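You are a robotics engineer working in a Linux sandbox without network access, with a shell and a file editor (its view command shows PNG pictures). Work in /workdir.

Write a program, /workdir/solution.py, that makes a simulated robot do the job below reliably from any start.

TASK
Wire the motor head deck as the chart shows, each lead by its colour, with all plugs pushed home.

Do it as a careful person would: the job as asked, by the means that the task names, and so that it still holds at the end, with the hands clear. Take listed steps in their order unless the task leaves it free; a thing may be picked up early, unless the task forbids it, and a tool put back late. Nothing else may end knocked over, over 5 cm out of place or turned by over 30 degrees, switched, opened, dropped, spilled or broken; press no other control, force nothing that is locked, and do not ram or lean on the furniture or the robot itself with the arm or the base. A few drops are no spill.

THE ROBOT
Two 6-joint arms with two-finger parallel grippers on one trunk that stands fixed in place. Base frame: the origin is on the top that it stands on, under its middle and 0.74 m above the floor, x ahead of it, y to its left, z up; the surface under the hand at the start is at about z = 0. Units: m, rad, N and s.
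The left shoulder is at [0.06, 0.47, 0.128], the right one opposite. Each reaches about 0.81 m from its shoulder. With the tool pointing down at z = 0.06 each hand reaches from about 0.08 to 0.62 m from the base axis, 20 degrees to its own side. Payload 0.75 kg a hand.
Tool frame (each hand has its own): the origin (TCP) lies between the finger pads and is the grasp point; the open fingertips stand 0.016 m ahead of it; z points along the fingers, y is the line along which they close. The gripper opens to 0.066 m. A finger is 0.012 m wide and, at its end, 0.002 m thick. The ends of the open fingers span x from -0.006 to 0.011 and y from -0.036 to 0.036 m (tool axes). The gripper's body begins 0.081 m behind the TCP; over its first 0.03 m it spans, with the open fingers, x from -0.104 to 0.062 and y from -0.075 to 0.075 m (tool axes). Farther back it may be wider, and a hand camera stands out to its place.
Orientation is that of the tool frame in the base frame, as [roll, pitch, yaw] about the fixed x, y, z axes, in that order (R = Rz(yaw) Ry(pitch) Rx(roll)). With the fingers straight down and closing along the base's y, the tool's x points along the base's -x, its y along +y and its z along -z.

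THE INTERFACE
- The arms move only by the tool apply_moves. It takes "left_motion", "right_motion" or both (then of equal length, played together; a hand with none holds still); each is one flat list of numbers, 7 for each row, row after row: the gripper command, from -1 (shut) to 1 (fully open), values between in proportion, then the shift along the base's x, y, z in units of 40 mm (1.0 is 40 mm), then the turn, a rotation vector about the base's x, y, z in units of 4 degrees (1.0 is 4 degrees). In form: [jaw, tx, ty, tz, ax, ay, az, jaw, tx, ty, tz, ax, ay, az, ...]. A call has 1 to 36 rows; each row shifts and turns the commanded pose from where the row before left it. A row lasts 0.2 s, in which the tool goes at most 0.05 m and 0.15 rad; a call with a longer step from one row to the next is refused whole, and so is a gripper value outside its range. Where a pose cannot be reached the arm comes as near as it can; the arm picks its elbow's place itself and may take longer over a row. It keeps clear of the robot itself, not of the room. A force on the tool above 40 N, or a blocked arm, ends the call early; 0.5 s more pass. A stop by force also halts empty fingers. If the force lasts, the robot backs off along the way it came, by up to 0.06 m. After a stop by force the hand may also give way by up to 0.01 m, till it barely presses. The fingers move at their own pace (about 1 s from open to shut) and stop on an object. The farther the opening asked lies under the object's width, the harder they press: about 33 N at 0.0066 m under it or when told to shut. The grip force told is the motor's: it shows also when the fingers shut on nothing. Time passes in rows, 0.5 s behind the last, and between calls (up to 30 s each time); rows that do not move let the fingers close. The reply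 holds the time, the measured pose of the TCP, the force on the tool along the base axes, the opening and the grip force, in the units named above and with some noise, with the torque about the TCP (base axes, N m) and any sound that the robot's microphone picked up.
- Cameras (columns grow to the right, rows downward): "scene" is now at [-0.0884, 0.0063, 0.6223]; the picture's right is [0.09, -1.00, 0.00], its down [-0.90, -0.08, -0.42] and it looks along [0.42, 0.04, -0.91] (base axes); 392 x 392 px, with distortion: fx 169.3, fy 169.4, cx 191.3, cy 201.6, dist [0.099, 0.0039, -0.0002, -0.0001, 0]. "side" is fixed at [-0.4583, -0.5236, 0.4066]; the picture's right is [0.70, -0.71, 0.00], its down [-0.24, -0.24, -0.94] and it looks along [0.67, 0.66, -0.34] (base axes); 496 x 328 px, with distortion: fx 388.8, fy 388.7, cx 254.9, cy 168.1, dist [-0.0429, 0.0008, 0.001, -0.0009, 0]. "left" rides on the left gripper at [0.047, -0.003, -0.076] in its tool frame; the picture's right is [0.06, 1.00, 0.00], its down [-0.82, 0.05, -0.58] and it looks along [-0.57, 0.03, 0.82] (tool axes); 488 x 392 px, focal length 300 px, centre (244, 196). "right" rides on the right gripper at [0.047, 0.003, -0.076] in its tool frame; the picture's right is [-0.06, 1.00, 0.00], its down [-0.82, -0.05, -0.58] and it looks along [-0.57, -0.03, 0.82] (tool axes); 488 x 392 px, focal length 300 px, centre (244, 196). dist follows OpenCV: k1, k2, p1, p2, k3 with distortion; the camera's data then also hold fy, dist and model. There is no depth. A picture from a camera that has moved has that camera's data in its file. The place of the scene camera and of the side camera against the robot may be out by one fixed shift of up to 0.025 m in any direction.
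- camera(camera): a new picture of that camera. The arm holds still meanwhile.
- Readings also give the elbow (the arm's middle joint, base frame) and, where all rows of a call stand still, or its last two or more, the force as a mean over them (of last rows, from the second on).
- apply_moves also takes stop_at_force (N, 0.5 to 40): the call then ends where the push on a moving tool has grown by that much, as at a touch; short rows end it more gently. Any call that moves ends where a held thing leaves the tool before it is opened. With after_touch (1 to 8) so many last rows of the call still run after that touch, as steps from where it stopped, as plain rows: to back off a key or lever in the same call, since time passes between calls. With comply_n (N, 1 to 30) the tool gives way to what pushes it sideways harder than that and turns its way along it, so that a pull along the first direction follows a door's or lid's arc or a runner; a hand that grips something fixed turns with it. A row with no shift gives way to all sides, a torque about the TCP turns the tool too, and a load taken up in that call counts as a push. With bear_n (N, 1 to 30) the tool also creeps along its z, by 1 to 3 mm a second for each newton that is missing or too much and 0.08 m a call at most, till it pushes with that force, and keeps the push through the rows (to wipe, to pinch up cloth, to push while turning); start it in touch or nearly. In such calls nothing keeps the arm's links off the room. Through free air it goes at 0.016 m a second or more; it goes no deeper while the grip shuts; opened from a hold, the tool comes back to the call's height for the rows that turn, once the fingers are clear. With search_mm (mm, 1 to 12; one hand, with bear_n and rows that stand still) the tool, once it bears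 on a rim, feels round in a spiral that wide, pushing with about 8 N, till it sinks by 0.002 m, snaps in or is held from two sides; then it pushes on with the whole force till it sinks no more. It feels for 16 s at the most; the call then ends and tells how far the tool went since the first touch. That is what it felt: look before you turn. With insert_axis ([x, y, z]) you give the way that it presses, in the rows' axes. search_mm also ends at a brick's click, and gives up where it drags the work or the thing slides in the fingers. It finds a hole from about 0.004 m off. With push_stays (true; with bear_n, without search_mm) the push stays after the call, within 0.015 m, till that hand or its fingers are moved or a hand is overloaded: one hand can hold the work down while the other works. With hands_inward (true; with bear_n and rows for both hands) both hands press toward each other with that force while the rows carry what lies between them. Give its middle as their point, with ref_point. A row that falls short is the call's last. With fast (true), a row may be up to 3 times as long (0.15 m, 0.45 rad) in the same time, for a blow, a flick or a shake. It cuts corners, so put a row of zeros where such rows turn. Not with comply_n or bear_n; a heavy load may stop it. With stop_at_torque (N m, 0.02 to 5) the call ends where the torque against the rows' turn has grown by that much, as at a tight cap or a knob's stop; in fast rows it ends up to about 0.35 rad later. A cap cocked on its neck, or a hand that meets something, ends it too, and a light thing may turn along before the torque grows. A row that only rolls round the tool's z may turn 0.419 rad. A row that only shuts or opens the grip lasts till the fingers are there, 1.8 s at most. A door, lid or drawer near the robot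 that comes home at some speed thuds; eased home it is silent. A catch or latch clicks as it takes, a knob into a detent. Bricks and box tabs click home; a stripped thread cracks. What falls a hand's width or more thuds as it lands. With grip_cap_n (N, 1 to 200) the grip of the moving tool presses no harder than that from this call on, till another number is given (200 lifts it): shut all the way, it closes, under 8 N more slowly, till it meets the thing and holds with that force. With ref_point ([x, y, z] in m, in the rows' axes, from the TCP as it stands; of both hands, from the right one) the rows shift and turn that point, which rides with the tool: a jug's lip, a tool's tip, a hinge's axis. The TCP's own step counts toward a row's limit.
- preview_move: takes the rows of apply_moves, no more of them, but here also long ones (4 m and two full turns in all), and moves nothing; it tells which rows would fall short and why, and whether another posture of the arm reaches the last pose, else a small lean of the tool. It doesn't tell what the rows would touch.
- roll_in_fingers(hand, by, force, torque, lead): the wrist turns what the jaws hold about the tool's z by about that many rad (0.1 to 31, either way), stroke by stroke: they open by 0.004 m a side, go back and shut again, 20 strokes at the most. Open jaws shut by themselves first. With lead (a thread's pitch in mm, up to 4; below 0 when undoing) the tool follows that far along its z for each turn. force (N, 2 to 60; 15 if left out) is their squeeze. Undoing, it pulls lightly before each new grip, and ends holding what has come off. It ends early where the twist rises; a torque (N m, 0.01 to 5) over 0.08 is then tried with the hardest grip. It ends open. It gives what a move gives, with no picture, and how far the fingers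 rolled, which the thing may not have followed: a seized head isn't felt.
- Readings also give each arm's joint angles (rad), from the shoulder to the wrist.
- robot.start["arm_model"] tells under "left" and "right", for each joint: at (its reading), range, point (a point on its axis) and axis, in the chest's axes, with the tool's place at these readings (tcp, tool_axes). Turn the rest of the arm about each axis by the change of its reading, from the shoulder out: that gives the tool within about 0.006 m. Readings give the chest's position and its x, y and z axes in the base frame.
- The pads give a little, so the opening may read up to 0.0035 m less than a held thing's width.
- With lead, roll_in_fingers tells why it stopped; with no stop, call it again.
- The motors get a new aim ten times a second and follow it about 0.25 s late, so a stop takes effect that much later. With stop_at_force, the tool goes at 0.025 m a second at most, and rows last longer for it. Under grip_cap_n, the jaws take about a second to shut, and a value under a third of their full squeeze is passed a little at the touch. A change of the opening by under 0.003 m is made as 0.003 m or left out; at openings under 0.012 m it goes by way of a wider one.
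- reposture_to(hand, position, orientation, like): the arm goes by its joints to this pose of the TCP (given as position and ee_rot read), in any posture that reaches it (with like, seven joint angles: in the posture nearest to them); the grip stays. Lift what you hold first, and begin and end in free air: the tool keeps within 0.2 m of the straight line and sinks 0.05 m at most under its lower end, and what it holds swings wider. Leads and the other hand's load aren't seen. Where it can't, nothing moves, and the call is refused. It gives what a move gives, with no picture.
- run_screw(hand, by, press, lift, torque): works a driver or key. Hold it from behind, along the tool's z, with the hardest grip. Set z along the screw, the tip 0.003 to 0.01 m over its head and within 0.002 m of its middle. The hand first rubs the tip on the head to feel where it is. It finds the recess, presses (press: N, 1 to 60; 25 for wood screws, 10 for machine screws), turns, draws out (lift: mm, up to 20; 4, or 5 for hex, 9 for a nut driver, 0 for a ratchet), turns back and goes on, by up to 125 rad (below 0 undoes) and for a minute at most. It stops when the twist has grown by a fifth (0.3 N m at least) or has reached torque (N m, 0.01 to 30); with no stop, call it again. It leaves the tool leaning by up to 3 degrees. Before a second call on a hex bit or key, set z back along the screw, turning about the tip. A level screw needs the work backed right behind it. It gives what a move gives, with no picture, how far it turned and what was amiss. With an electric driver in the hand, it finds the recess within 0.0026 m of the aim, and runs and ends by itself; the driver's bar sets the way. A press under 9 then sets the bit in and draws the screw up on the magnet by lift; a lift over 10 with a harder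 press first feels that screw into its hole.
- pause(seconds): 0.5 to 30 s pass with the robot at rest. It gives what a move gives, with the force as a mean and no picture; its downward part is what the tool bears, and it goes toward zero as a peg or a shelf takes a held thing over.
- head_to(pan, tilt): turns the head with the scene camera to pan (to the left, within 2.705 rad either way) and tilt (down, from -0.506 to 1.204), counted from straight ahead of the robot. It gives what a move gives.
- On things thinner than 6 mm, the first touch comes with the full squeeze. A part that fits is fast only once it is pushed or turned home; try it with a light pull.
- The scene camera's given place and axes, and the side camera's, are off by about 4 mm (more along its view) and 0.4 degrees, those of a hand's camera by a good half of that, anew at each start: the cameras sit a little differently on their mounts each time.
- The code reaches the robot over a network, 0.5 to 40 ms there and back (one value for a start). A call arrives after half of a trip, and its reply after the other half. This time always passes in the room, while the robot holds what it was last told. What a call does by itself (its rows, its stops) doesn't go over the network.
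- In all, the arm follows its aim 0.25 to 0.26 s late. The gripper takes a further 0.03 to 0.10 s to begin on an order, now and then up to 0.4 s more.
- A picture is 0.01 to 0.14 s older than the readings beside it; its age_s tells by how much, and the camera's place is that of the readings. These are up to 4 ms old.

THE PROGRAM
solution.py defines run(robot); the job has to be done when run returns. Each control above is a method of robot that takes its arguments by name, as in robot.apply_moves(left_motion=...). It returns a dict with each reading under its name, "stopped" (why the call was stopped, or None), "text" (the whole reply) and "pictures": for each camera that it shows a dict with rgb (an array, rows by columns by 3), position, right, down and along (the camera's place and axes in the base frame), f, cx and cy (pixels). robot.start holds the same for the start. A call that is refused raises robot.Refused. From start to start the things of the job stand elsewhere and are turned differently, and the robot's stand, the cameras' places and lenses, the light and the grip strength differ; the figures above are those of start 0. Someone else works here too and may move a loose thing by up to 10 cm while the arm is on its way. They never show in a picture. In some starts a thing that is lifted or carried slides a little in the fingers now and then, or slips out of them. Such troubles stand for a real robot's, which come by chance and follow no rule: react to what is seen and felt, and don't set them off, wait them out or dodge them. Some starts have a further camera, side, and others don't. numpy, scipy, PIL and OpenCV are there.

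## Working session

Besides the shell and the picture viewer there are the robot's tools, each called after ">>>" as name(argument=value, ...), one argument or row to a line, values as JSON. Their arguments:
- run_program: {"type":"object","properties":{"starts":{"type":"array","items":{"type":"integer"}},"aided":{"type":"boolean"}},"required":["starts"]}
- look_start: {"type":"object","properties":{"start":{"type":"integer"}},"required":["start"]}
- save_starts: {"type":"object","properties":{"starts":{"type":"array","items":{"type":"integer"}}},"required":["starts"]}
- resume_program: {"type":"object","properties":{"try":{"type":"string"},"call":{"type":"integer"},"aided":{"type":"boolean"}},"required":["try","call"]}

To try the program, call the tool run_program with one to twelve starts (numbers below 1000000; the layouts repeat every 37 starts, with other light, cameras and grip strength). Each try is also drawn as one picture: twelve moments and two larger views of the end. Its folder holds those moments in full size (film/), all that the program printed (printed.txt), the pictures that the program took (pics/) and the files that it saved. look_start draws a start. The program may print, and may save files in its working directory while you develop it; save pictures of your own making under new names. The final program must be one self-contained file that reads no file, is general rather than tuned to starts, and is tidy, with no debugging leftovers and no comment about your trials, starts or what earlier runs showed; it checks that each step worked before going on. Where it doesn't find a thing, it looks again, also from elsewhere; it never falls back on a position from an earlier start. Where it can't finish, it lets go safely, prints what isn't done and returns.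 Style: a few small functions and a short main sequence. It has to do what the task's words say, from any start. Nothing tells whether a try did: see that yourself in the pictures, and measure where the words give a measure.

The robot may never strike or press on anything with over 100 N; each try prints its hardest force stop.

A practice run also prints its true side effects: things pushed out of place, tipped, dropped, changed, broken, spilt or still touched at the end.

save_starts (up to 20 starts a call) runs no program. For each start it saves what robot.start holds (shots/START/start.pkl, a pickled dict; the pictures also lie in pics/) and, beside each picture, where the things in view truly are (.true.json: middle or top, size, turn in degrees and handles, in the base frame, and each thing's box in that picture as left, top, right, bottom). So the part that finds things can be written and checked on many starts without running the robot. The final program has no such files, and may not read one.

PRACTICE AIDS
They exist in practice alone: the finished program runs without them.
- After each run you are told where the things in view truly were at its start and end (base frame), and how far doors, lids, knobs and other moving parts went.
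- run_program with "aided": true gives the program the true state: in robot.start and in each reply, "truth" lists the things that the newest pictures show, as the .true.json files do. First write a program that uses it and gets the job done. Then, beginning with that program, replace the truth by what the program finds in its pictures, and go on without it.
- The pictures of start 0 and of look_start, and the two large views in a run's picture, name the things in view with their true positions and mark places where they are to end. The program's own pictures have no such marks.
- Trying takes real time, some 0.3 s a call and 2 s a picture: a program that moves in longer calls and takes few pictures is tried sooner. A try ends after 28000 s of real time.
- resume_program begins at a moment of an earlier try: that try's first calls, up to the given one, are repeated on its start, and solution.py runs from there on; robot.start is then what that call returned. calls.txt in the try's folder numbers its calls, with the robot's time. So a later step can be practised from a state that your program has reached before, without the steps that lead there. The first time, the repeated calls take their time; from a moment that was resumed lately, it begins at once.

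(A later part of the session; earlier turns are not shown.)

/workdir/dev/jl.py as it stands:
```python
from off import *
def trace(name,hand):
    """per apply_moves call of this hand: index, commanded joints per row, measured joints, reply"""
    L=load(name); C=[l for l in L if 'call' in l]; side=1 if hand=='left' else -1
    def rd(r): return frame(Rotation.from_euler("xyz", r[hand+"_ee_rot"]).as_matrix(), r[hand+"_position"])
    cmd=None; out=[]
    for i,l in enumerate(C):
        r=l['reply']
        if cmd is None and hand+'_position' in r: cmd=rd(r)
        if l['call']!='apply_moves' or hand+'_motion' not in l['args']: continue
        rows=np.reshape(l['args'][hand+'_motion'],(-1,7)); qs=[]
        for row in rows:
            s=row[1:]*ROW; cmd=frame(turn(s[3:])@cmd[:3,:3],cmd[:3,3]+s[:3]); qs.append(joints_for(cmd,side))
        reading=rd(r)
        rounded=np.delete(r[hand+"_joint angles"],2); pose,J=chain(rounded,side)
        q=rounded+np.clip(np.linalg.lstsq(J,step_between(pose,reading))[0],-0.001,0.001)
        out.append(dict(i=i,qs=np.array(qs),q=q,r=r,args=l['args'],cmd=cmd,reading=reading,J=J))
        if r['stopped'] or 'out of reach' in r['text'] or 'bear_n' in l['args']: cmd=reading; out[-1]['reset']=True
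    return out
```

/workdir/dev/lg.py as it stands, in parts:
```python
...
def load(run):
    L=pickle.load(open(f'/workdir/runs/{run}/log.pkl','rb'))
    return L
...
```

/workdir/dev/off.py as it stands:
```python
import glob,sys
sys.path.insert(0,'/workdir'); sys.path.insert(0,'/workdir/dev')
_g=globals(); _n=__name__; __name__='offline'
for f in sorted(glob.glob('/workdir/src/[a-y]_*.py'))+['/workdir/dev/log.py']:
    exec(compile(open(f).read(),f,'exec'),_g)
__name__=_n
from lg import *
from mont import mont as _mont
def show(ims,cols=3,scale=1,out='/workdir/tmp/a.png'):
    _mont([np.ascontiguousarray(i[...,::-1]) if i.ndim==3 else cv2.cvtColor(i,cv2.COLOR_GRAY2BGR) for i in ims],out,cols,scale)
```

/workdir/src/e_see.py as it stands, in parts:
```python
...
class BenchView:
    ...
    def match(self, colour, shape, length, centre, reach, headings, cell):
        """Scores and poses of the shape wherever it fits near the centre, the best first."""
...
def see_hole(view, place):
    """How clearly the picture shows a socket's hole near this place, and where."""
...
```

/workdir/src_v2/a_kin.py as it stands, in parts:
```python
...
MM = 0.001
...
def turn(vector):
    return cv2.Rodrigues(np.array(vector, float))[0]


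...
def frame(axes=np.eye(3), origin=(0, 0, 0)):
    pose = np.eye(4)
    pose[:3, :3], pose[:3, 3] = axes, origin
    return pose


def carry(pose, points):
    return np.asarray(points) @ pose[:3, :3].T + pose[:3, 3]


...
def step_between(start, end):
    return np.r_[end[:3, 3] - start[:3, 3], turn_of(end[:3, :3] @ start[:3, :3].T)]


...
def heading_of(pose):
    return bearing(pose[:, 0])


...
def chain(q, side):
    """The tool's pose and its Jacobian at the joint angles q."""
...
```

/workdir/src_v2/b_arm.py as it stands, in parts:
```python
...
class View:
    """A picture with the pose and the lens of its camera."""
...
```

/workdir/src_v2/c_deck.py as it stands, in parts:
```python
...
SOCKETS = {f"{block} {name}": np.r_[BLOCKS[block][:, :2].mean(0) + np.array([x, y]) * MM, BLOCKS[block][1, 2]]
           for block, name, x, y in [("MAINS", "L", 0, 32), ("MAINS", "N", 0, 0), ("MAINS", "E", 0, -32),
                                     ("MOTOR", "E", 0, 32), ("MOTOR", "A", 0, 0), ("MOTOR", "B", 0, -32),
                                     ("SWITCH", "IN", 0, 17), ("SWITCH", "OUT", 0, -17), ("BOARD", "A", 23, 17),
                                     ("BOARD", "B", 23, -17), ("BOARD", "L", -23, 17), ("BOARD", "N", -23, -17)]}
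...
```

>>> run_program(
  starts=[0,1,2,3],
  aided=true,
)

```text
start 0: the program ran to its end; ended at 242 s after 219 calls; force stops 0; side effects: wd red b is still touched; wd red lead is still touched; picture: runs/023_start0/film.png
truly, at the start (base frame, m): brown lead middle [0.376, 0.249, 0.002]; brown bullet plug middle [0.283, 0.264, 0.006], turned -101.0 degrees; brown bullet plug middle [0.297, 0.227, 0.006], turned -101.0 degrees; black lead middle [0.302, -0.116, 0.009]; black bullet plug middle [0.207, -0.13, 0.006], turned -76.0 degrees; black bullet plug middle [0.234, -0.158, 0.006], turned -76.0 degrees; blue lead middle [0.183, 0.203, 0.01]; blue bullet plug middle [0.082, 0.234, 0.006], turned -105.0 degrees; blue bullet plug middle [0.093, 0.196, 0.006], turned -105.0 degrees; green lead middle [0.286, 0.391, 0.002]; green bullet plug middle [0.204, 0.445, 0.006], turned -114.0 degrees; green bullet plug middle [0.208, 0.406, 0.006], turned -114.0 degrees; red lead middle [0.19, -0.198, 0.002]; red bullet plug middle [0.089, -0.157, 0.006], turned -103.0 degrees; red bullet plug middle [0.1, -0.195, 0.006], turned -103.0 degrees; white lead middle [0.148, -0.273, 0.002]
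truly, at the end (base frame, m): brown lead middle [0.376, 0.249, 0.002]; brown bullet plug middle [0.283, 0.264, 0.006], turned -101.0 degrees; brown bullet plug middle [0.297, 0.227, 0.006], turned -101.0 degrees; black lead middle [0.302, -0.116, 0.009]; black bullet plug middle [0.207, -0.129, 0.006], turned -76.0 degrees; black bullet plug middle [0.234, -0.158, 0.006], turned -76.0 degrees; blue lead middle [0.183, 0.203, 0.01]; blue bullet plug middle [0.082, 0.234, 0.006], turned -105.0 degrees; blue bullet plug middle [0.093, 0.196, 0.006], turned -105.0 degrees; green lead middle [0.286, 0.391, 0.002]; green bullet plug middle [0.204, 0.445, 0.006], turned -114.0 degrees; green bullet plug middle [0.208, 0.406, 0.006], turned -114.0 degrees; red lead middle [0.238, 0.001, 0.072]; red bullet plug middle [0.191, -0.148, 0.009], turned 0.0 degrees; red bullet plug middle [0.271, 0.071, 0.09], turned 9.0 degrees; white lead middle [0.148, -0.273, 0.002]
wall 467 cpu 11

start 1: the program ran to its end; ended at 336 s after 332 calls; force stops 0; side effects: wd blue a is still touched; picture: runs/023_start1/film.png
truly, at the start (base frame, m): brown lead middle [0.319, 0.269, 0.002]; brown bullet plug middle [0.222, 0.266, 0.006], turned -86.0 degrees; brown bullet plug middle [0.245, 0.234, 0.006], turned -86.0 degrees; black lead middle [0.243, -0.133, 0.003]; black bullet plug middle [0.16, -0.08, 0.006], turned -114.0 degrees; black bullet plug middle [0.164, -0.119, 0.006], turned -114.0 degrees; blue lead middle [0.289, 0.441, 0.006]; blue bullet plug middle [0.199, 0.385, 0.006], turned -55.0 degrees; blue bullet plug middle [0.235, 0.369, 0.006], turned -55.0 degrees; green lead middle [0.366, 0.439, 0.002]; green bullet plug middle [0.297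, 0.509, 0.006], turned -126.0 degrees; green bullet plug middle [0.293, 0.47, 0.006], turned -126.0 degrees; red lead middle [0.313, -0.148, 0.002]; red bullet plug middle [0.212, -0.189, 0.006], turned -59.0 degrees; red bullet plug middle [0.246, -0.209, 0.006], turned -60.0 degrees; white lead middle [0.247, -0.3, 0.002]
truly, at the end (base frame, m): brown lead middle [0.319, 0.269, 0.002]; brown bullet plug middle [0.222, 0.266, 0.006], turned -86.0 degrees; brown bullet plug middle [0.244, 0.234, 0.006], turned -86.0 degrees; black lead middle [0.243, -0.133, 0.003]; black bullet plug middle [0.16, -0.08, 0.006], turned -114.0 degrees; black bullet plug middle [0.164, -0.119, 0.006], turned -114.0 degrees; blue lead middle [0.345, 0.182, 0.047]; blue bullet plug middle [0.368, 0.191, 0.089], turned -173.0 degrees; blue bullet plug middle [0.309, 0.315, 0.007], turned -71.0 degrees; green lead middle [0.366, 0.439, 0.002]; green bullet plug middle [0.297, 0.509, 0.006], turned -126.0 degrees; green bullet plug middle [0.293, 0.47, 0.006], turned -126.0 degrees; red lead middle [0.313, -0.148, 0.002]; red bullet plug middle [0.212, -0.189, 0.006], turned -59.0 degrees; red bullet plug middle [0.246, -0.209, 0.006], turned -60.0 degrees; white lead middle [0.247, -0.3, 0.002]
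wall 580 cpu 12

start 2: the program ran to its end; ended at 235 s after 223 calls; force stops 0; side effects: wd blue a is still touched; picture: runs/023_start2/film.png
truly, at the start (base frame, m): brown lead middle [0.31, 0.202, 0.002]; brown bullet plug middle [0.213, 0.222, 0.006], turned -93.0 degrees; brown bullet plug middle [0.231, 0.188, 0.006], turned -93.0 degrees; black lead middle [0.238, -0.143, 0.002]; black bullet plug middle [0.143, -0.11, 0.006], turned -90.0 degrees; black bullet plug middle [0.163, -0.144, 0.006], turned -90.0 degrees; blue lead middle [0.453, 0.25, 0.002]; blue bullet plug middle [0.365, 0.314, 0.006], turned -118.0 degrees; blue bullet plug middle [0.367, 0.274, 0.006], turned -118.0 degrees; green lead middle [0.263, 0.337, 0.002]; green bullet plug middle [0.175, 0.291, 0.006], turned -54.0 degrees; green bullet plug middle [0.212, 0.276, 0.006], turned -54.0 degrees; red lead middle [0.242, -0.349, 0.002]; red bullet plug middle [0.168, -0.268, 0.006], turned -129.0 degrees; red bullet plug middle [0.162, -0.307, 0.006], turned -129.0 degrees; white lead middle [0.431, -0.315, 0.002]
truly, at the end (base frame, m): brown lead middle [0.31, 0.203, 0.002]; brown bullet plug middle [0.213, 0.222, 0.006], turned -93.0 degrees; brown bullet plug middle [0.231, 0.188, 0.006], turned -93.0 degrees; black lead middle [0.238, -0.143, 0.002]; black bullet plug middle [0.143, -0.11, 0.006], turned -90.0 degrees; black bullet plug middle [0.163, -0.144, 0.006], turned -90.0 degrees; blue lead middle [0.407, 0.118, 0.048]; blue bullet plug middle [0.367, 0.09, 0.095], turned -111.0 degrees; blue bullet plug middle [0.339, 0.205, 0.008], turned -93.0 degrees; green lead middle [0.263, 0.337, 0.002]; green bullet plug middle [0.175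, 0.291, 0.006], turned -54.0 degrees; green bullet plug middle [0.212, 0.276, 0.006], turned -54.0 degrees; red lead middle [0.242, -0.349, 0.002]; red bullet plug middle [0.168, -0.268, 0.006], turned -129.0 degrees; red bullet plug middle [0.162, -0.307, 0.006], turned -129.0 degrees; white lead middle [0.431, -0.315, 0.002]
wall 383 cpu 11

start 3: the program ran to its end; ended at 289 s after 268 calls; force stops 0; side effects: wd red b is still touched; picture: runs/023_start3/film.png
truly, at the start (base frame, m): brown lead middle [0.276, 0.13, 0.002]; brown bullet plug middle [0.183, 0.162, 0.006], turned -101.0 degrees; brown bullet plug middle [0.196, 0.124, 0.006], turned -101.0 degrees; black lead middle [0.24, -0.264, 0.002]; black bullet plug middle [0.15, -0.224, 0.006], turned -105.0 degrees; black bullet plug middle [0.161, -0.262, 0.006], turned -105.0 degrees; blue lead middle [0.202, 0.157, 0.003]; blue bullet plug middle [0.11, 0.162, 0.006], turned -112.0 degrees; blue bullet plug middle [0.115, 0.123, 0.006], turned -112.0 degrees; green lead middle [0.273, 0.304, 0.002]; green bullet plug middle [0.179, 0.334, 0.006], turned -98.0 degrees; green bullet plug middle [0.194, 0.297, 0.006], turned -98.0 degrees; red lead middle [0.385, -0.331, 0.002]; red bullet plug middle [0.277, -0.319, 0.006], turned -88.0 degrees; red bullet plug middle [0.298, -0.352, 0.006], turned -88.0 degrees; white lead middle [0.364, -0.491, 0.002]
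truly, at the end (base frame, m): brown lead middle [0.276, 0.13, 0.002]; brown bullet plug middle [0.183, 0.162, 0.006], turned -101.0 degrees; brown bullet plug middle [0.196, 0.124, 0.006], turned -101.0 degrees; black lead middle [0.24, -0.264, 0.002]; black bullet plug middle [0.15, -0.224, 0.006], turned -105.0 degrees; black bullet plug middle [0.161, -0.262, 0.006], turned -105.0 degrees; blue lead middle [0.202, 0.157, 0.003]; blue bullet plug middle [0.11, 0.162, 0.006], turned -112.0 degrees; blue bullet plug middle [0.115, 0.123, 0.006], turned -112.0 degrees; green lead middle [0.273, 0.304, 0.002]; green bullet plug middle [0.179, 0.334, 0.006], turned -98.0 degrees; green bullet plug middle [0.194, 0.297, 0.006], turned -98.0 degrees; red lead middle [0.3, -0.073, 0.058]; red bullet plug middle [0.32, -0.027, 0.092], turned -1.0 degrees; white lead middle [0.364, -0.491, 0.002]; white bullet plug middle [0.263, -0.45, 0.006], turned -104.0 degrees
wall 500 cpu 11
```

```bash
cd /workdir && for s in 0 1 2 3; do grep -h -e RESULT -e " over " runs/023_start$s/notes.txt | cut -d' ' -f3- | sed 's/#[0-9]* //; s/RESULT //' | tr '\n' ' '; echo; done; grep -A70 " over " runs/023_start0/notes.txt | head -90 | cut -c1-150
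```

```text
over BOARD L 0.48 [ 4.  -1.8] aside -30 0 0 None None 0 over BOARD A 0.9 [-0.2  0. ] aside 30 0 0 0 0 0 over SWITCH OUT 0.41 [0.2 1.6] aside 70 0 0 0 0 0 over MOTOR B 0.73 [0.8 0.2] aside 30 0 0 0 0 0 
over MAINS L 0.95 [0.6 0. ] aside 40 0 8 None None None over MAINS N 0.95 [0. 1.] aside -50 5 0 0 0 0 over SWITCH IN 0.98 [-0.2  1.8] aside -70 0 0 0 0 0 over MOTOR E 0.98 [ 0.2 -0.2] aside -40 None 2 None None None 
over MAINS L 0.95 [-0.4  0. ] aside -30 None None 4 0 0 over MAINS N 0.94 [-0.2 -0.8] aside 30 0 0 0 0 0 over SWITCH IN 0.97 [-0.6 -1.4] aside 50 0 0 0 0 0 over MOTOR E 0.94 [ 0.2 -1.4] aside 30 0 0 0 0 0 
over BOARD L 0.94 [-0.8  0. ] aside 40 0 0 None None None over BOARD A 0.96 [-0.6 -0.2] aside -50 None 5 1 0 0 over SWITCH OUT 0.96 [0.8 0.4] aside -70 6 1 0 0 0 over MOTOR B 0.96 [-0.2 -0.2] aside 30 0 0 0 0 0 
 110.8 #77 over BOARD L 0.48 [ 4.  -1.8] aside -30
 110.8 #77 trial BOARD L off [0. 0.]
 114.2 #81    land [ 0.82  0.25 -5.95] [ 1.42 -1.11  5.4 ] (array([208.,  -5.,  59.]), -46.0, 0)
 114.2 #81 RESULT 0
 115.9 #83 trial BOARD L off [ 2.43 -0.6 ]
 117.8 #85    land [-1.61  0.67 -5.34] [0.47 0.16 4.9 ] (array([208.,  -5.,  59.]), -47.0, 0)
 117.8 #85 RESULT 0
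 119.5 #87 trial BOARD L off [ 1.57 -1.95]
 122.1 #90    land [ 0.37 -1.76 -0.76] [-2.66  0.06 15.  ] (array([211.,  -6.,  64.]), -47.0, 3)
 126.5 #95    land [-4.13 -3.33 -1.93] [-3.07  0.66 14.1 ] (array([212., -11.,  64.]), -47.0, 8)
 127.8 #96    wipe [-4.   -3.66 -1.72] [-6.22 -3.78 10.3 ] (array([212., -10.,  64.]), -48.0, 9)
 128.8 #97    wipe [-2.13 -4.15 -2.32] [-7.21  0.43 11.3 ] (array([213.,  -9.,  64.]), -47.0, 12)
 130.3 #98    wipe [ 0.36 -2.78 -2.14] [-6.09 -4.47 10.1 ] (array([212.,  -6.,  63.]), -48.0, 13)
 131.1 #99    wipe [ 0.95 -2.42 -2.48] [-1.11  2.69 12.8 ] (array([212.,  -6.,  63.]), -47.0, 14)
 132.4 #100    wipe [ 1.34 -2.64 -2.65] [-6.86 -2.51 10.9 ] (array([212.,  -5.,  63.]), -48.0, 14)
 133.3 #101    wipe [ 3.06 -2.32 -2.95] [-4.24  1.64 11.7 ] (array([213.,  -4.,  63.]), -48.0, 17)
 134.7 #102    wipe [ 6.15 -1.33 -4.42] [-3.53 -3.93  6.8 ] (array([212.,  -1.,  62.]), -48.0, 18)
 134.7 #102 RESULT None
 136.4 #104 trial BOARD L off [1.79 2.41]
 139.0 #107    land [-2.08 -0.22 -3.77] [-2.05  0.17 12.6 ] (array([205.,  -6.,  63.]), -47.0, 20)
 143.1 #112    land [-6.36 -4.83 -3.58] [-1.49 -0.91  6.1 ] (array([208., -12.,  63.]), -48.0, 20)
 144.6 #113    wipe [-4.12  5.8  -3.86] [-2.89 -2.1   1.5 ] (array([199.,  -7.,  63.]), -48.0, 20)
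 146.2 #114    wipe [-3.37 -7.2  -3.71] [-2.3   0.93  1.1 ] (array([211., -10.,  63.]), -48.0, 20)
 147.9 #115    wipe [-0.31  4.9  -3.81] [-4.38 -2.69  2.  ] (array([200.,  -4.,  63.]), -48.0, 20)
 149.4 #116    wipe [-0.28 -4.54 -4.02] [2.76 1.53 1.5 ] (array([209.,  -6.,  63.]), -48.0, 20)
 151.0 #117    wipe [ 1.03  2.66 -3.89] [-3.77 -1.65  3.2 ] (array([203.,  -3.,  63.]), -48.0, 20)
 152.3 #118    wipe [ 3.1  -3.92 -3.79] [-3.91  1.04  3.7 ] (array([210.,  -3.,  63.]), -48.0, 20)
 153.9 #119    wipe [ 2.52  3.93 -3.77] [-2.55 -3.46  3.9 ] (array([202.,  -1.,  63.]), -48.0, 21)
 153.9 #119 RESULT None
 155.5 #121 trial BOARD L off [-0.28  1.98]
 158.9 #125    land [-1.4  -0.67 -4.57] [-3.26 -0.64 12.9 ] (array([205.,  -8.,  62.]), -48.0, 24)
 158.9 #125 RESULT 0
 165.0 #130 over BOARD A 0.9 [-0.2  0. ] aside 30
 165.0 #130 trial BOARD A off [0. 0.]
 166.9 #132    land [-1.97  1.4  -5.42] [-2.67  0.34 12.6 ] (array([254., -10.,  61.]), 7.0, 28)
 166.9 #132 RESULT 0
 168.7 #134 trial BOARD A off [-0.35  2.47]
 172.0 #138    land [-1.25 -0.6  -5.36] [-2.27  1.19  7.6 ] (array([253., -10.,  61.]), 7.0, 29)
 172.0 #138 RESULT 0
 173.7 #140 trial BOARD A off [-2.26  1.08]
 176.3 #143    land [-2.98  1.01 -5.19] [-3.22  0.11 11.1 ] (array([252., -13.,  61.]), 7.0, 29)
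 176.3 #143 RESULT 0
 178.0 #145 trial BOARD A off [ 1.72 -2.45]
 181.2 #149    land [-0.26  0.65 -5.33] [ 0.29 -1.62  6.2 ] (array([258.,  -8.,  61.]), 7.0, 29)
 181.2 #149 RESULT 0
 182.8 #151 trial BOARD A off [-1.11 -1.66]
 185.4 #154    land [-3.59  0.88 -5.5 ] [-2.7   0.65 10.8 ] (array([254., -13.,  61.]), 7.0, 30)
 185.4 #154 RESULT 0
 191.2 #159 over SWITCH OUT 0.41 [0.2 1.6] aside 70
 191.2 #159 trial SWITCH OUT off [0. 0.]
 193.1 #161    land [-3.29 -0.37 -5.33] [-3.63 -0.17 10.  ] (array([142.,  27.,  65.]), 60.0, 30)
 193.1 #161 RESULT 0
 194.8 #163 trial SWITCH OUT off [-1.37 -2.09]
 197.4 #166    land [-3.45 -1.83 -5.82] [-0.01 -1.02  5.4 ] (array([145.,  24.,  65.]), 60.0, 30)
 197.4 #166 RESULT 0
 199.1 #168 trial SWITCH OUT off [1.85 1.68]
 202.2 #172    land [-2.97  0.22 -5.78] [-0.09 -1.74  7.5 ] (array([140.,  29.,  65.]), 60.0, 30)
 202.2 #172 RESULT 0
 203.9 #174 trial SWITCH OUT off [-0.65  2.93]
 207.5 #178    land [-2.09  1.02 -5.55] [ 0.24 -0.77 10.2 ] (array([138.,  27.,  65.]), 60.0, 30)
 207.5 #178 RESULT 0
 209.2 #180 trial SWITCH OUT off [ 1.8  -0.86]
 212.4 #184    land [-2.61 -0.55 -5.95] [ 0.34 -1.26  7.6 ] (array([143.,  29.,  65.]), 60.0, 30)
 212.4 #184 RESULT 0
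 217.4 #189 over MOTOR B 0.73 [0.8 0.2] aside 30
 217.4 #189 trial MOTOR B off [0. 0.]
 221.0 #193    land [-2.53 -1.36 -5.66] [-0.88  0.29  4.2 ] (array([271.,  68.,  75.]), 9.0, 31)
 221.0 #193 RESULT 0
 222.7 #195 trial MOTOR B off [2.43 0.6 ]
 225.6 #199    land [-2.84  0.41 -5.96] [ 3.61 -0.36  2.5 ] (array([270.,  70.,  75.]), 8.0, 31)
 225.6 #199 RESULT 0
 227.3 #201 trial MOTOR B off [1.98 1.52]
 230.7 #205    land [-2.85  0.22 -5.94] [-1.39 -0.57 11.5 ] (array([269.,  71.,  75.]), 9.0, 32)
 230.7 #205 RESULT 0
 232.3 #207 trial MOTOR B off [-1.79 -2.4 ]
 235.7 #211    land [-1.59 -2.57 -6.1 ] [ 0.92 -0.38  1.1 ] (array([274.,  65.,  74.]), 8.0, 32)
 235.7 #211 RESULT 0
 237.4 #213 trial MOTOR B off [1.42 1.41]
 240.8 #217    land [-2.19  0.04 -6.21] [-2.75 -0.15  9.7 ] (array([270.,  70.,  74.]), 9.0, 33)
 240.8 #217 RESULT 0
```

```bash
cd /workdir && for s in 1 2 3; do echo == $s; grep -e trial -e " land " -e " over " runs/023_start$s/notes.txt | cut -c13-130 | sed 's/array//' | awk '/trial/{printf "\n%s |",$0; next} {printf " %s",$0}' | tr -s ' ' | cut -c1-260; done
```

```text
== 1
 over MAINS L 0.95 [0.6 0. ] aside 40
trial MAINS L off [0. 0.] | land [ 0.94 0.79 -4.73] [ 2.84 -0.99 5. ] (([298., 204., 60.]), -98.0, 1)
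trial MAINS L off [-0.74 2.39] | land [-2.02 0.32 -1.21] [-6.72 -3.17 16. ] (([297., 208., 64.]), -98.0, 1) land [-4.23 -2.64 -1.16] [-5.15 -1.36 13.5 ] (([293., 207., 64.]), -98.0, 1)
trial MAINS L off [0.86 2.35] | land [-2.05 1.15 -2.17] [-7.19 -0.51 18.2 ] (([298., 207., 64.]), -99.0, 10) land [-6.85 -3.53 -2.53] [-8.74 0.3 18.7 ] (([291., 207., 64.]), -99.0, 12)
trial MAINS L off [-2.99 0.28] | land [-0.95 -0.58 -3.79] [-3.28 0.17 8.1 ] (([293., 206., 63.]), -100.0, 21) land [-5.09 -4.28 -3.93] [-3.47 -0.98 10.6 ] (([288., 207., 63.]), -100.0, 21)
trial MAINS L off [-1.55 -1.27] | land [-3.36 0.3 -4.15] [-5.62 -1.52 12.9 ] (([292., 207., 62.]), -100.0, 21) land [-7.39 -3.45 -4.27] [-6.3 -2.78 13.3 ] (([287., 208., 62.]), -99.0, 22) over MAINS N 0.95 [0. 1.] aside -50
trial MAINS N off [0. 0.] | land [-3.64 -0.4 -4.06] [-4.43 0.89 10.9 ] (([296., 176., 62.]), 167.0, 22) land [-8.09 -3.73 -4.11] [-5.94 1.09 15.8 ] (([290., 177., 62.]), 168.0, 22)
trial MAINS N off [-2.04 -1.44] | land [-2.54 -0.5 -4.69] [-1.36 0.07 6.8 ] (([294., 176., 62.]), 167.0, 26)
trial MAINS N off [ 0.06 -2.5 ] | land [-4.04 0.93 -4.73] [-2.25 0.39 8.4 ] (([295., 176., 62.]), 168.0, 26)
trial MAINS N off [1.4 2.65] | land [-2.35 -0.09 -4.81] [-2.74 -0.34 9. ] (([299., 176., 62.]), 168.0, 26)
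trial MAINS N off [ 1.99 -0.23] | land [-2.94 0.76 -4.79] [-5.01 3.03 15.9 ] (([298., 175., 62.]), 168.0, 26) over SWITCH IN 0.98 [-0.2 1.8] aside -70
trial SWITCH IN off [0. 0.] | land [-2.94 -0.11 -5.08] [-3.59 2.64 12.6 ] (([238., 121., 66.]), 136.0, 26)
trial SWITCH IN off [2.36 0.81] | land [-2.06 -0.61 -4.91] [-1.16 -0.07 7. ] (([240., 118., 66.]), 136.0, 26)
trial SWITCH IN off [-2.49 -0.19] | land [-4.07 -0.55 -5.17] [-7.99 1.54 13.1 ] (([236., 124., 66.]), 135.0, 26)
trial SWITCH IN off [-1.29 -2.71] | land [-1.95 0.88 -4.8 ] [-0.54 -0.62 5.4 ] (([236., 120., 66.]), 136.0, 27)
trial SWITCH IN off [-0.89 1.79] | land [-3.61 -0.68 -4.93] [-1.79 2.18 10.2 ] (([238., 122., 66.]), 136.0, 27) over MOTOR E 0.98 [ 0.2 -0.2] aside -40
trial MOTOR E off [0. 0.] | land [-1.25 -0.61 -3.26] [-4.22 0.5 13.9 ] (([368., 190., 76.]), -173.0, 25) land [-7.01 -3.36 -3.75] [-5.8 1.51 14.4 ] (([362., 192., 76.]), -173.0, 25)
trial MOTOR E off [-1.38 2.08] | land [ 0.58 0.67 -3.75] [-1.26 0.21 4.8 ] (([370., 192., 76.]), -173.0, 26) land [-7.82 -4.32 -3.62] [-2.22 -0.51 6.2 ] (([361., 194., 76.]), -173.0, 26)
trial MOTOR E off [-2.1 1.35] | land [-1.97 0.1 -3.32] [-5.78 0.46 15. ] (([367., 193., 76.]), -173.0, 24) land [-5.73 -4.84 -3.12] [-4.77 2.18 14.4 ] (([362., 192., 76.]), -173.0, 24)
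trial MOTOR E off [ 2.87 -0.88] | land [-2.36 -1.2 -3.49] [-3.12 1.36 11.9 ] (([368., 187., 76.]), -173.0, 24) land [-3.15 -4.44 -3.3 ] [-3.15 0.79 10. ] (([365., 186., 76.]), -174.0, 24)
trial MOTOR E off [-1.8 0.86] | land [-3.04 0.24 -3.35] [-5.13 2.12 14.8 ] (([367., 194., 76.]), -173.0, 24) land [-9.53 -4.73 -3.49] [-5.15 0.35 14. ] (([358., 194., 76.]), -173.0, 25)
== 2
 ver MAINS L 0.95 [-0.4 0. ] aside -30 rial MAINS L off [0. 0.] land [ 0.3 -0.78 -0.45] [-2.93 -0.85 17.1 ] (([298., 105., 64.]), -175.0, 5) land [-4.62 -5.54 -1.06] [-3.58 -0.19 14.5 ] (([292., 107., 64.]), -176.0, 9) rial MAINS L off [-1.06 2.27] land [-3.59
trial MAINS L off [0.54 2.44] | land [-2.35 0.13 -4.16] [-5.05 0.31 11.4 ] (([300., 109., 62.]), -177.0, 24) land [-7.19 -5.33 -4.16] [-3.51 -0.81 12.2 ] (([293., 111., 62.]), -177.0, 25)
trial MAINS L off [-3. -0.12] | land [-2.91 0.61 -4.56] [-4.16 -0.18 8.8 ] (([296., 112., 61.]), -177.0, 27)
trial MAINS L off [-1.37 -1.46] | land [-3.01 -1.19 -5.09] [-2.59 0.59 10.5 ] (([294., 109., 61.]), -177.0, 28) over MAINS N 0.94 [-0.2 -0.8] aside 30
trial MAINS N off [0. 0.] | land [-1.63 -0.74 -4.57] [-2.11 -0.87 10.7 ] (([295., 74., 61.]), -120.0, 29)
trial MAINS N off [-1.79 -1.74] | land [-2.03 0.11 -5.45] [-2.93 0.51 7.5 ] (([293., 76., 61.]), -120.0, 30)
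trial MAINS N off [ 0.46 -2.46] | land [-4.3 -0.04 -5.07] [-2.97 -1.19 9.1 ] (([292., 76., 61.]), -119.0, 31)
trial MAINS N off [0.97 2.84] | land [-1.6 0.15 -5.21] [-1.56 0.1 4.2 ] (([298., 76., 61.]), -120.0, 30)
trial MAINS N off [2. 0.08] | land [-3.8 -1.19 -5.37] [-4.22 0.69 10.1 ] (([294., 74., 61.]), -120.0, 31) over SWITCH IN 0.97 [-0.6 -1.4] aside 50
trial SWITCH IN off [0. 0.] | land [-1.28 -0.79 -4.88] [-3.64 -1.22 9.8 ] (([235., 18., 65.]), -109.0, 31)
trial SWITCH IN off [2.25 1.09] | land [-1.52 -0.43 -4.74] [-1.8 -0.83 10.7 ] (([237., 17., 65.]), -109.0, 31)
trial SWITCH IN off [-2.45 -0.49] | land [-3.83 0.13 -5.09] [-4.22 0.69 9. ] (([233., 23., 65.]), -109.0, 31)
trial SWITCH IN off [-0.95 -2.85] | land [-2.48 0.58 -4.73] [-2.66 -0. 11.9 ] (([232., 20., 65.]), -109.0, 32)
trial SWITCH IN off [-1.1 1.67] | land [-2.47 -0.66 -5.36] [-3.37 -1.31 11.9 ] (([236., 21., 64.]), -109.0, 34) over MOTOR E 0.94 [ 0.2 -1.4] aside 30
trial MOTOR E off [0. 0.] | land [-3.25 -0.13 -7.77] [-0.96 0.24 9.3 ] (([365., 91., 74.]), -111.0, 37)
trial MOTOR E off [-1.72 1.81] | land [-2.48 0.43 -7.7 ] [-0.6 1.5 3.9] (([367., 93., 74.]), -112.0, 37)
trial MOTOR E off [-2.3 0.97] | land [-4.68 0.87 -7.89] [-2.07 -0.53 7.6 ] (([365., 95., 73.]), -111.0, 37)
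trial MOTOR E off [ 2.98 -0.38] | land [-3.37 -0.06 -7.76] [-1.72 0.07 4.1 ] (([367., 89., 73.]), -111.0, 37)
trial MOTOR E off [-1.93 0.54] | land [-4.74 -0.13 -7.84] [-1.7 -0.06 6.8 ] (([364., 94., 73.]), -111.0, 37)
== 3
 ver BOARD L 0.94 [-0.8 0. ] aside 40 rial BOARD L off [0. 0.] land [ 0.18 0.46 -5.38] [4.35 0.84 3.9 ] (([ 258., -105., 60.]), 11.0, 1) rial BOARD L off [ 2.5 -0.12] land [-2.33 0.84 -5.49] [-1.08 -1.75 3.6 ] (([ 258., -105., 59.]), 12.0, 1) rial BOARD L off 
trial BOARD L off [1.29 2.71] | land [-1.6 -0.64 -2.31] [-6.33 -1.78 13.4 ] (([ 257., -105., 64.]), 12.0, 11) land [-5.05 -3.41 -1.87] [-4.05 -1.56 11.4 ] (([ 257., -110., 64.]), 12.0, 11)
trial BOARD L off [-0.66 1.89] | land [-2.29 0.27 -2.89] [-5.26 -0.41 13.4 ] (([ 255., -108., 63.]), 11.0, 16) land [-6.29 -1.82 -3.04] [-6.14 0.14 15.4 ] (([ 256., -112., 63.]), 11.0, 18) over BOARD A 0.96 [-0.6 -0.2] aside -50
trial BOARD A off [0. 0.] | land [-2.02 -1.31 -4.04] [-5.45 1.21 15.1 ] (([ 301., -108., 62.]), -84.0, 22) land [-6.38 -4.01 -4.1 ] [-5.32 0.82 12.1 ] (([ 301., -112., 62.]), -84.0, 23)
trial BOARD A off [-0.75 2.39] | land [-2.8 -0.29 -4.37] [-3.21 0.9 9.5 ] (([ 298., -106., 62.]), -84.0, 23) land [-6.9 -3.47 -3.93] [-2.09 1.03 10.1 ] (([ 298., -112., 62.]), -83.0, 23)
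trial BOARD A off [-2.4 0.7] | land [-1.93 0.42 -4.45] [-5.35 0.69 14.8 ] (([ 298., -108., 62.]), -84.0, 25) land [-7.42 -3.71 -4.56] [-3.36 -0.52 11. ] (([ 299., -115., 62.]), -84.0, 26)
trial BOARD A off [ 2.1 -2.15] | land [-2.47 -0.9 -4.88] [-5.16 0.18 9.2 ] (([ 304., -107., 62.]), -84.0, 26)
trial BOARD A off [-0.83 -1.82] | land [-4.08 -1.07 -4.69] [-3.29 2.62 10.3 ] (([ 301., -111., 62.]), -84.0, 26) over SWITCH OUT 0.96 [0.8 0.4] aside -70
trial SWITCH OUT off [0. 0.] | land [-2.37 0.3 -4.31] [-1.79 1.75 12.2 ] (([185., -69., 66.]), -88.0, 26) land [-6.35 -5.01 -4.31] [-4.09 0.73 9. ] (([189., -74., 66.]), -88.0, 26)
trial SWITCH OUT off [-1.13 -2.23] | land [-1.58 0.28 -4.18] [-1.87 3.29 10.2 ] (([187., -70., 66.]), -88.0, 26) land [-5.13 -3.64 -4.64] [-1.85 0.89 4.3 ] (([190., -74., 66.]), -88.0, 26)
trial SWITCH OUT off [1.65 1.87] | land [-2.81 0.26 -4.57] [-3.69 1.5 11.5 ] (([184., -67., 66.]), -88.0, 26)
trial SWITCH OUT off [-0.97 2.84] | land [-2.66 0.83 -4.55] [-1.95 1.29 7.7 ] (([182., -69., 66.]), -88.0, 27)
trial SWITCH OUT off [ 1.89 -0.66] | land [-4.31 0.08 -4.61] [-3.46 2.39 11.5 ] (([186., -69., 66.]), -88.0, 26) over MOTOR B 0.96 [-0.2 -0.2] aside 30
trial MOTOR B off [0. 0.] | land [-2.1 -0.75 -5.45] [-3.76 -0.73 11.9 ] (([320., -30., 76.]), -1.0, 27)
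trial MOTOR B off [2.31 0.96] | land [-2.97 1.9 -5.44] [-2.56 -0.59 9.4 ] (([318., -27., 75.]), 0.0, 28)
trial MOTOR B off [1.73 1.8 ] | land [-2.26 1.59 -5.55] [-4.82 -0.3 11. ] (([317., -26., 75.]), -1.0, 28)
trial MOTOR B off [-1.41 -2.65] | land [-1.36 0.98 -5.39] [-1.34 -0.11 4.4 ] (([320., -31., 76.]), -1.0, 28)
trial MOTOR B off [1.19 1.61] | land [-2.46 1.52 -5.61] [-4.78 0.41 11. ] (([317., -27., 75.]), -1.0, 28)
```

```bash
cd /workdir && cat > dev/t46.py <<'E'
from jl import *
import re
im=np.full((600,1200,3),255,'u1'); E=[];tops=[]
for r in sorted(glob.glob('/workdir/runs/021*')):
    name=r.split('/')[-1]; L=load(name); C=[l for l in L if 'call' in l]
    deck=[l['deck'] for l in L if 'deck' in l][0]; errors=[l['errors'] for l in L if 'deck' in l][0]
    overs=iter([(l,L[i-1]) for i,l in enumerate(L) if l.get('tag')=='over'])
    def tool(rep,hand):
        side=1 if hand=='left' else -1
        reading=frame(Rotation.from_euler("xyz", rep[hand+"_ee_rot"]).as_matrix(), rep[hand+"_position"])
        rounded=np.delete(rep[hand+"_joint angles"],2); pose,J=chain(rounded,side)
        q=rounded+np.clip(np.linalg.lstsq(J,step_between(pose,reading))[0],-0.001,0.001)
        return chain(q+errors[hand=='right'][:6],side)[0]
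    for line in open(r+'/notes.txt'):
        m=re.match(r'\s*([\d.]+) #(\d+) (.*)',line); n=int(m[2]); t=m[3]
        if t.startswith('====='): col=t.split()[1]
        if t.startswith('over'):
            o,ol=next(overs); sock=o['socket']; P=[]; v=View(pic(ol)); v.pose=o['view']; s=carry(deck,SOCKETS[sock]); clear,hole=see_hole(v,s); A=turn(heading_of(o['tool'])*Z)
        if t.startswith('probe'):
            rep=C[n-1]['reply']; hand=[a for a in C[n-1]['args'] if 'motion' in a][0][:-7]
            Q=[p for p in rep['truth'] if p['name']==col+' bullet plug']
            if not Q: continue
            p=min(Q,key=lambda p:np.linalg.norm(np.array(p['centre'])-rep[hand+'_position']))
            d=(s[2]+0.0235-p['centre'][2])/MM
            P.append((d,rep[hand+'_ft_force'][2],*((carry(tool(rep,hand),o['held'][:3,3])-hole)@A/MM),p.get('tilt',0)))
        if t.startswith(('HOME','FAILED')) and P:
            P=np.array(P); inn=P[:,0]>=1.8; top=(P[:,0]<1.3)&(P[:,1]>5)
            if inn.any():
                c=P[inn,2:4].mean(0); E.append((*c,(-P[inn,4]-P[inn,0]).mean(),(hole-s)@A[:,0]/MM,(hole-s)@A[:,1]/MM))
                print(name,sock,'%.2f'%clear,'n',inn.sum(),'in at',c.round(1),'sd',P[inn,2:4].std(0).round(1),'top dist',np.sort(np.linalg.norm(P[top,2:4]-c,axis=1)).round(1),'top depth',(-P[top,4]).round(1))
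                for p in P[top]: tops.append(p[2:4]-c)
E=np.array(E); print('mean',E.mean(0),'sd',E.std(0),'vs calib',(E[:,:2]+E[:,3:]).mean(0),(E[:,:2]+E[:,3:]).std(0))
for ox,pts in ((300,E[:,:2]),(900,tops)):
    for rr in (1,2,3,4): cv2.circle(im,(ox,300),rr*50,(200,200,200))
    for x,y in pts: cv2.circle(im,(int(ox+50*x),int(300-50*y)),4,(200,0,0),-1)
show([im],1)
E
python3 dev/t46.py
```

```text
021_start0 BOARD L 0.96 n 1 in at [-2.  -0.2] sd [0. 0.] top dist [0.8 1.2 2.  2.7 4.9 6.4] top depth [0.9 1.8 0.6 2.1 0.9 1. ]
021_start0 BOARD L 0.97 n 1 in at [-0.8  0.3] sd [0. 0.] top dist [3.2] top depth [0.1]
021_start0 BOARD L 0.97 n 1 in at [-1.7 -0.9] sd [0. 0.] top dist [0.9 1.5 3.7 4.6] top depth [1.1 1.5 2.3 1. ]
021_start0 BOARD L 0.95 n 1 in at [-2.1 -0.3] sd [0. 0.] top dist [0.8 1.2 1.2] top depth [1.2 1.  1.7]
021_start0 BOARD L 0.96 n 1 in at [-1.8 -0.3] sd [0. 0.] top dist [1.8 3.3] top depth [2.9 2. ]
021_start0 BOARD L 0.98 n 3 in at [-1.9 -0.8] sd [0.4 0.2] top dist [0.7 2.9 4.5 6.1] top depth [ 1.4 -0.   0.2  0.5]
021_start0 BOARD L 0.97 n 1 in at [-1.3  0.1] sd [0. 0.] top dist [2.9] top depth [0.3]
021_start0 BOARD L 0.97 n 3 in at [-1.5  0.3] sd [0.  0.3] top dist [1.  2.4 3.9 6.1] top depth [-0.  -0.6 -0.8 -0.5]
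021_start0 MAINS N 0.96 n 3 in at [-2.4  0.7] sd [0.1 0.1] top dist [2.5 2.9 3.2 3.3 3.8] top depth [1.  0.8 0.9 0.5 0.8]
021_start0 MAINS N 0.96 n 5 in at [-1.3  0.6] sd [0.2 0.1] top dist [1.9 3.3 4.7] top depth [0.4 0.7 0.4]
021_start0 MAINS N 0.95 n 2 in at [-2.9  0.7] sd [0.8 0.2] top dist [2.3] top depth [1.1]
021_start0 BOARD N 0.98 n 2 in at [-0.7  1. ] sd [0.1 0. ] top dist [1.1 2.2] top depth [0.5 1.2]
021_start1 MAINS L 0.95 n 1 in at [-3. -0.] sd [0. 0.] top dist [] top depth []
021_start1 SWITCH IN 0.96 n 3 in at [-0.8 -0.1] sd [0.3 0.1] top dist [0.8 2.3 2.5 4.9 6.9] top depth [1.8 0.7 1.1 1.  0.8]
021_start1 SWITCH IN 0.97 n 1 in at [0.5 0.5] sd [0. 0.] top dist [] top depth []
021_start1 BOARD L 0.98 n 1 in at [0.2 0.7] sd [0. 0.] top dist [] top depth []
021_start1 SWITCH OUT 0.98 n 1 in at [-1.3 -0.9] sd [0. 0.] top dist [0.7 1.6 2.3 3.  6.2] top depth [2.1 1.6 0.7 1.1 0.8]
021_start1 SWITCH OUT 0.98 n 2 in at [0.1 1.1] sd [0.1 0. ] top dist [2.2 2.6 3.3 4.6 6.1] top depth [0.9 0.5 1.1 0.8 0.8]
021_start2 MAINS L 0.95 n 1 in at [-0.2  0.8] sd [0. 0.] top dist [] top depth []
021_start2 SWITCH IN 0.97 n 1 in at [-0.9  0.4] sd [0. 0.] top dist [1.4 1.6 2.5 4.1] top depth [1.  0.5 0.2 0.2]
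021_start2 SWITCH IN 0.99 n 2 in at [-0.7  0.5] sd [0.2 0. ] top dist [1.5 2.2 4.7] top depth [0.7 1.7 0.6]
021_start2 MAINS L 0.95 n 2 in at [-0.3  0.2] sd [0.1 0.1] top dist [1.  1.3 1.4 4.7 5.7 6.5] top depth [0.9 0.6 0.1 0.1 0.8 0.1]
021_start2 MAINS L 0.96 n 1 in at [-1.1 -0.2] sd [0. 0.] top dist [0.6 1.7 1.8 2.4 3.1] top depth [ 0.1 -0.4 -0.2  0.1 -0.3]
021_start2 MAINS L 0.96 n 1 in at [-2.1  0. ] sd [0. 0.] top dist [2.  2.9 3.1 5.3] top depth [0.2 0.5 0.4 0.4]
021_start2 MAINS L 0.96 n 2 in at [-1.3  0.4] sd [0.5 0.1] top dist [1.9 2.7 3.1] top depth [0.9 1.7 1.1]
021_start2 MAINS L 0.96 n 2 in at [-0.7  0.1] sd [0.  0.1] top dist [2.2 2.3 2.9 4.3] top depth [-0.2 -0.4 -0.3 -0.1]
021_start2 MAINS L 0.83 n 1 in at [-0.8 -0.3] sd [0. 0.] top dist [1.9 3.1 3.1 3.6 5.2 7.4 8.7] top depth [-0.3 -0.3 -0.1 -0.2  0.8 -0.   0.2]
021_start2 MAINS L 0.95 n 3 in at [-2.   0.6] sd [0.6 0.1] top dist [1.7 2.2 3.8 4.1 5.4] top depth [0.3 1.6 0.3 0.2 0.4]
021_start2 MAINS L 0.95 n 1 in at [-4.5 -0.4] sd [0. 0.] top dist [3.5 4.4 5. ] top depth [4.4 4.6 4.5]
021_start2 MAINS L 0.52 n 1 in at [-1.7  0.3] sd [0. 0.] top dist [] top depth []
021_start2 BOARD L 0.98 n 1 in at [-1.4  1.3] sd [0. 0.] top dist [] top depth []
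021_start2 SWITCH OUT 0.97 n 2 in at [-1.7 -0.1] sd [0.3 0. ] top dist [2.3 2.3 2.8 3.  3.1 5.4] top depth [0.5 0.9 0.5 0.4 0.9 0.5]
021_start2 SWITCH OUT 0.97 n 2 in at [-2.6  0.7] sd [0.2 0. ] top dist [2.6 3.4 4.7] top depth [0.7 0.4 0.7]
021_start2 SWITCH OUT 0.98 n 3 in at [-0.7 -0.5] sd [0.6 0.2] top dist [4.1] top depth [-0.1]
021_start2 SWITCH OUT 0.96 n 1 in at [0.2 0.2] sd [0. 0.] top dist [] top depth []
021_start2 SWITCH OUT 0.98 n 1 in at [-2.   1.3] sd [0. 0.] top dist [] top depth []
021_start3 MAINS L 0.94 n 1 in at [-1.4  0. ] sd [0. 0.] top dist [1.3 2.7 3.7 4.4] top depth [1.8 2.8 1.8 1.8]
021_start3 MAINS L 0.95 n 1 in at [-1.2 -0.2] sd [0. 0.] top dist [2.  2.2] top depth [1.6 1.8]
021_start3 SWITCH IN 0.94 n 1 in at [-1.8 -0.3] sd [0. 0.] top dist [1.7] top depth [2.7]
021_start3 BOARD L 0.95 n 1 in at [-1.1 -0.8] sd [0. 0.] top dist [] top depth []
021_start3 SWITCH OUT 0.95 n 3 in at [-2.1  0.1] sd [0.1 0. ] top dist [2.2 2.6 2.9 3.6 6. ] top depth [1.3 1.6 1.6 1.3 1.3]
021_start3 SWITCH OUT 0.95 n 1 in at [-1.4 -0. ] sd [0. 0.] top dist [] top depth []
mean [-1.39  0.16  0.78  0.03  0.01] sd [0.94 0.55 0.98 0.91 0.85] vs calib [-1.36  0.17] [1.3  0.94]
```

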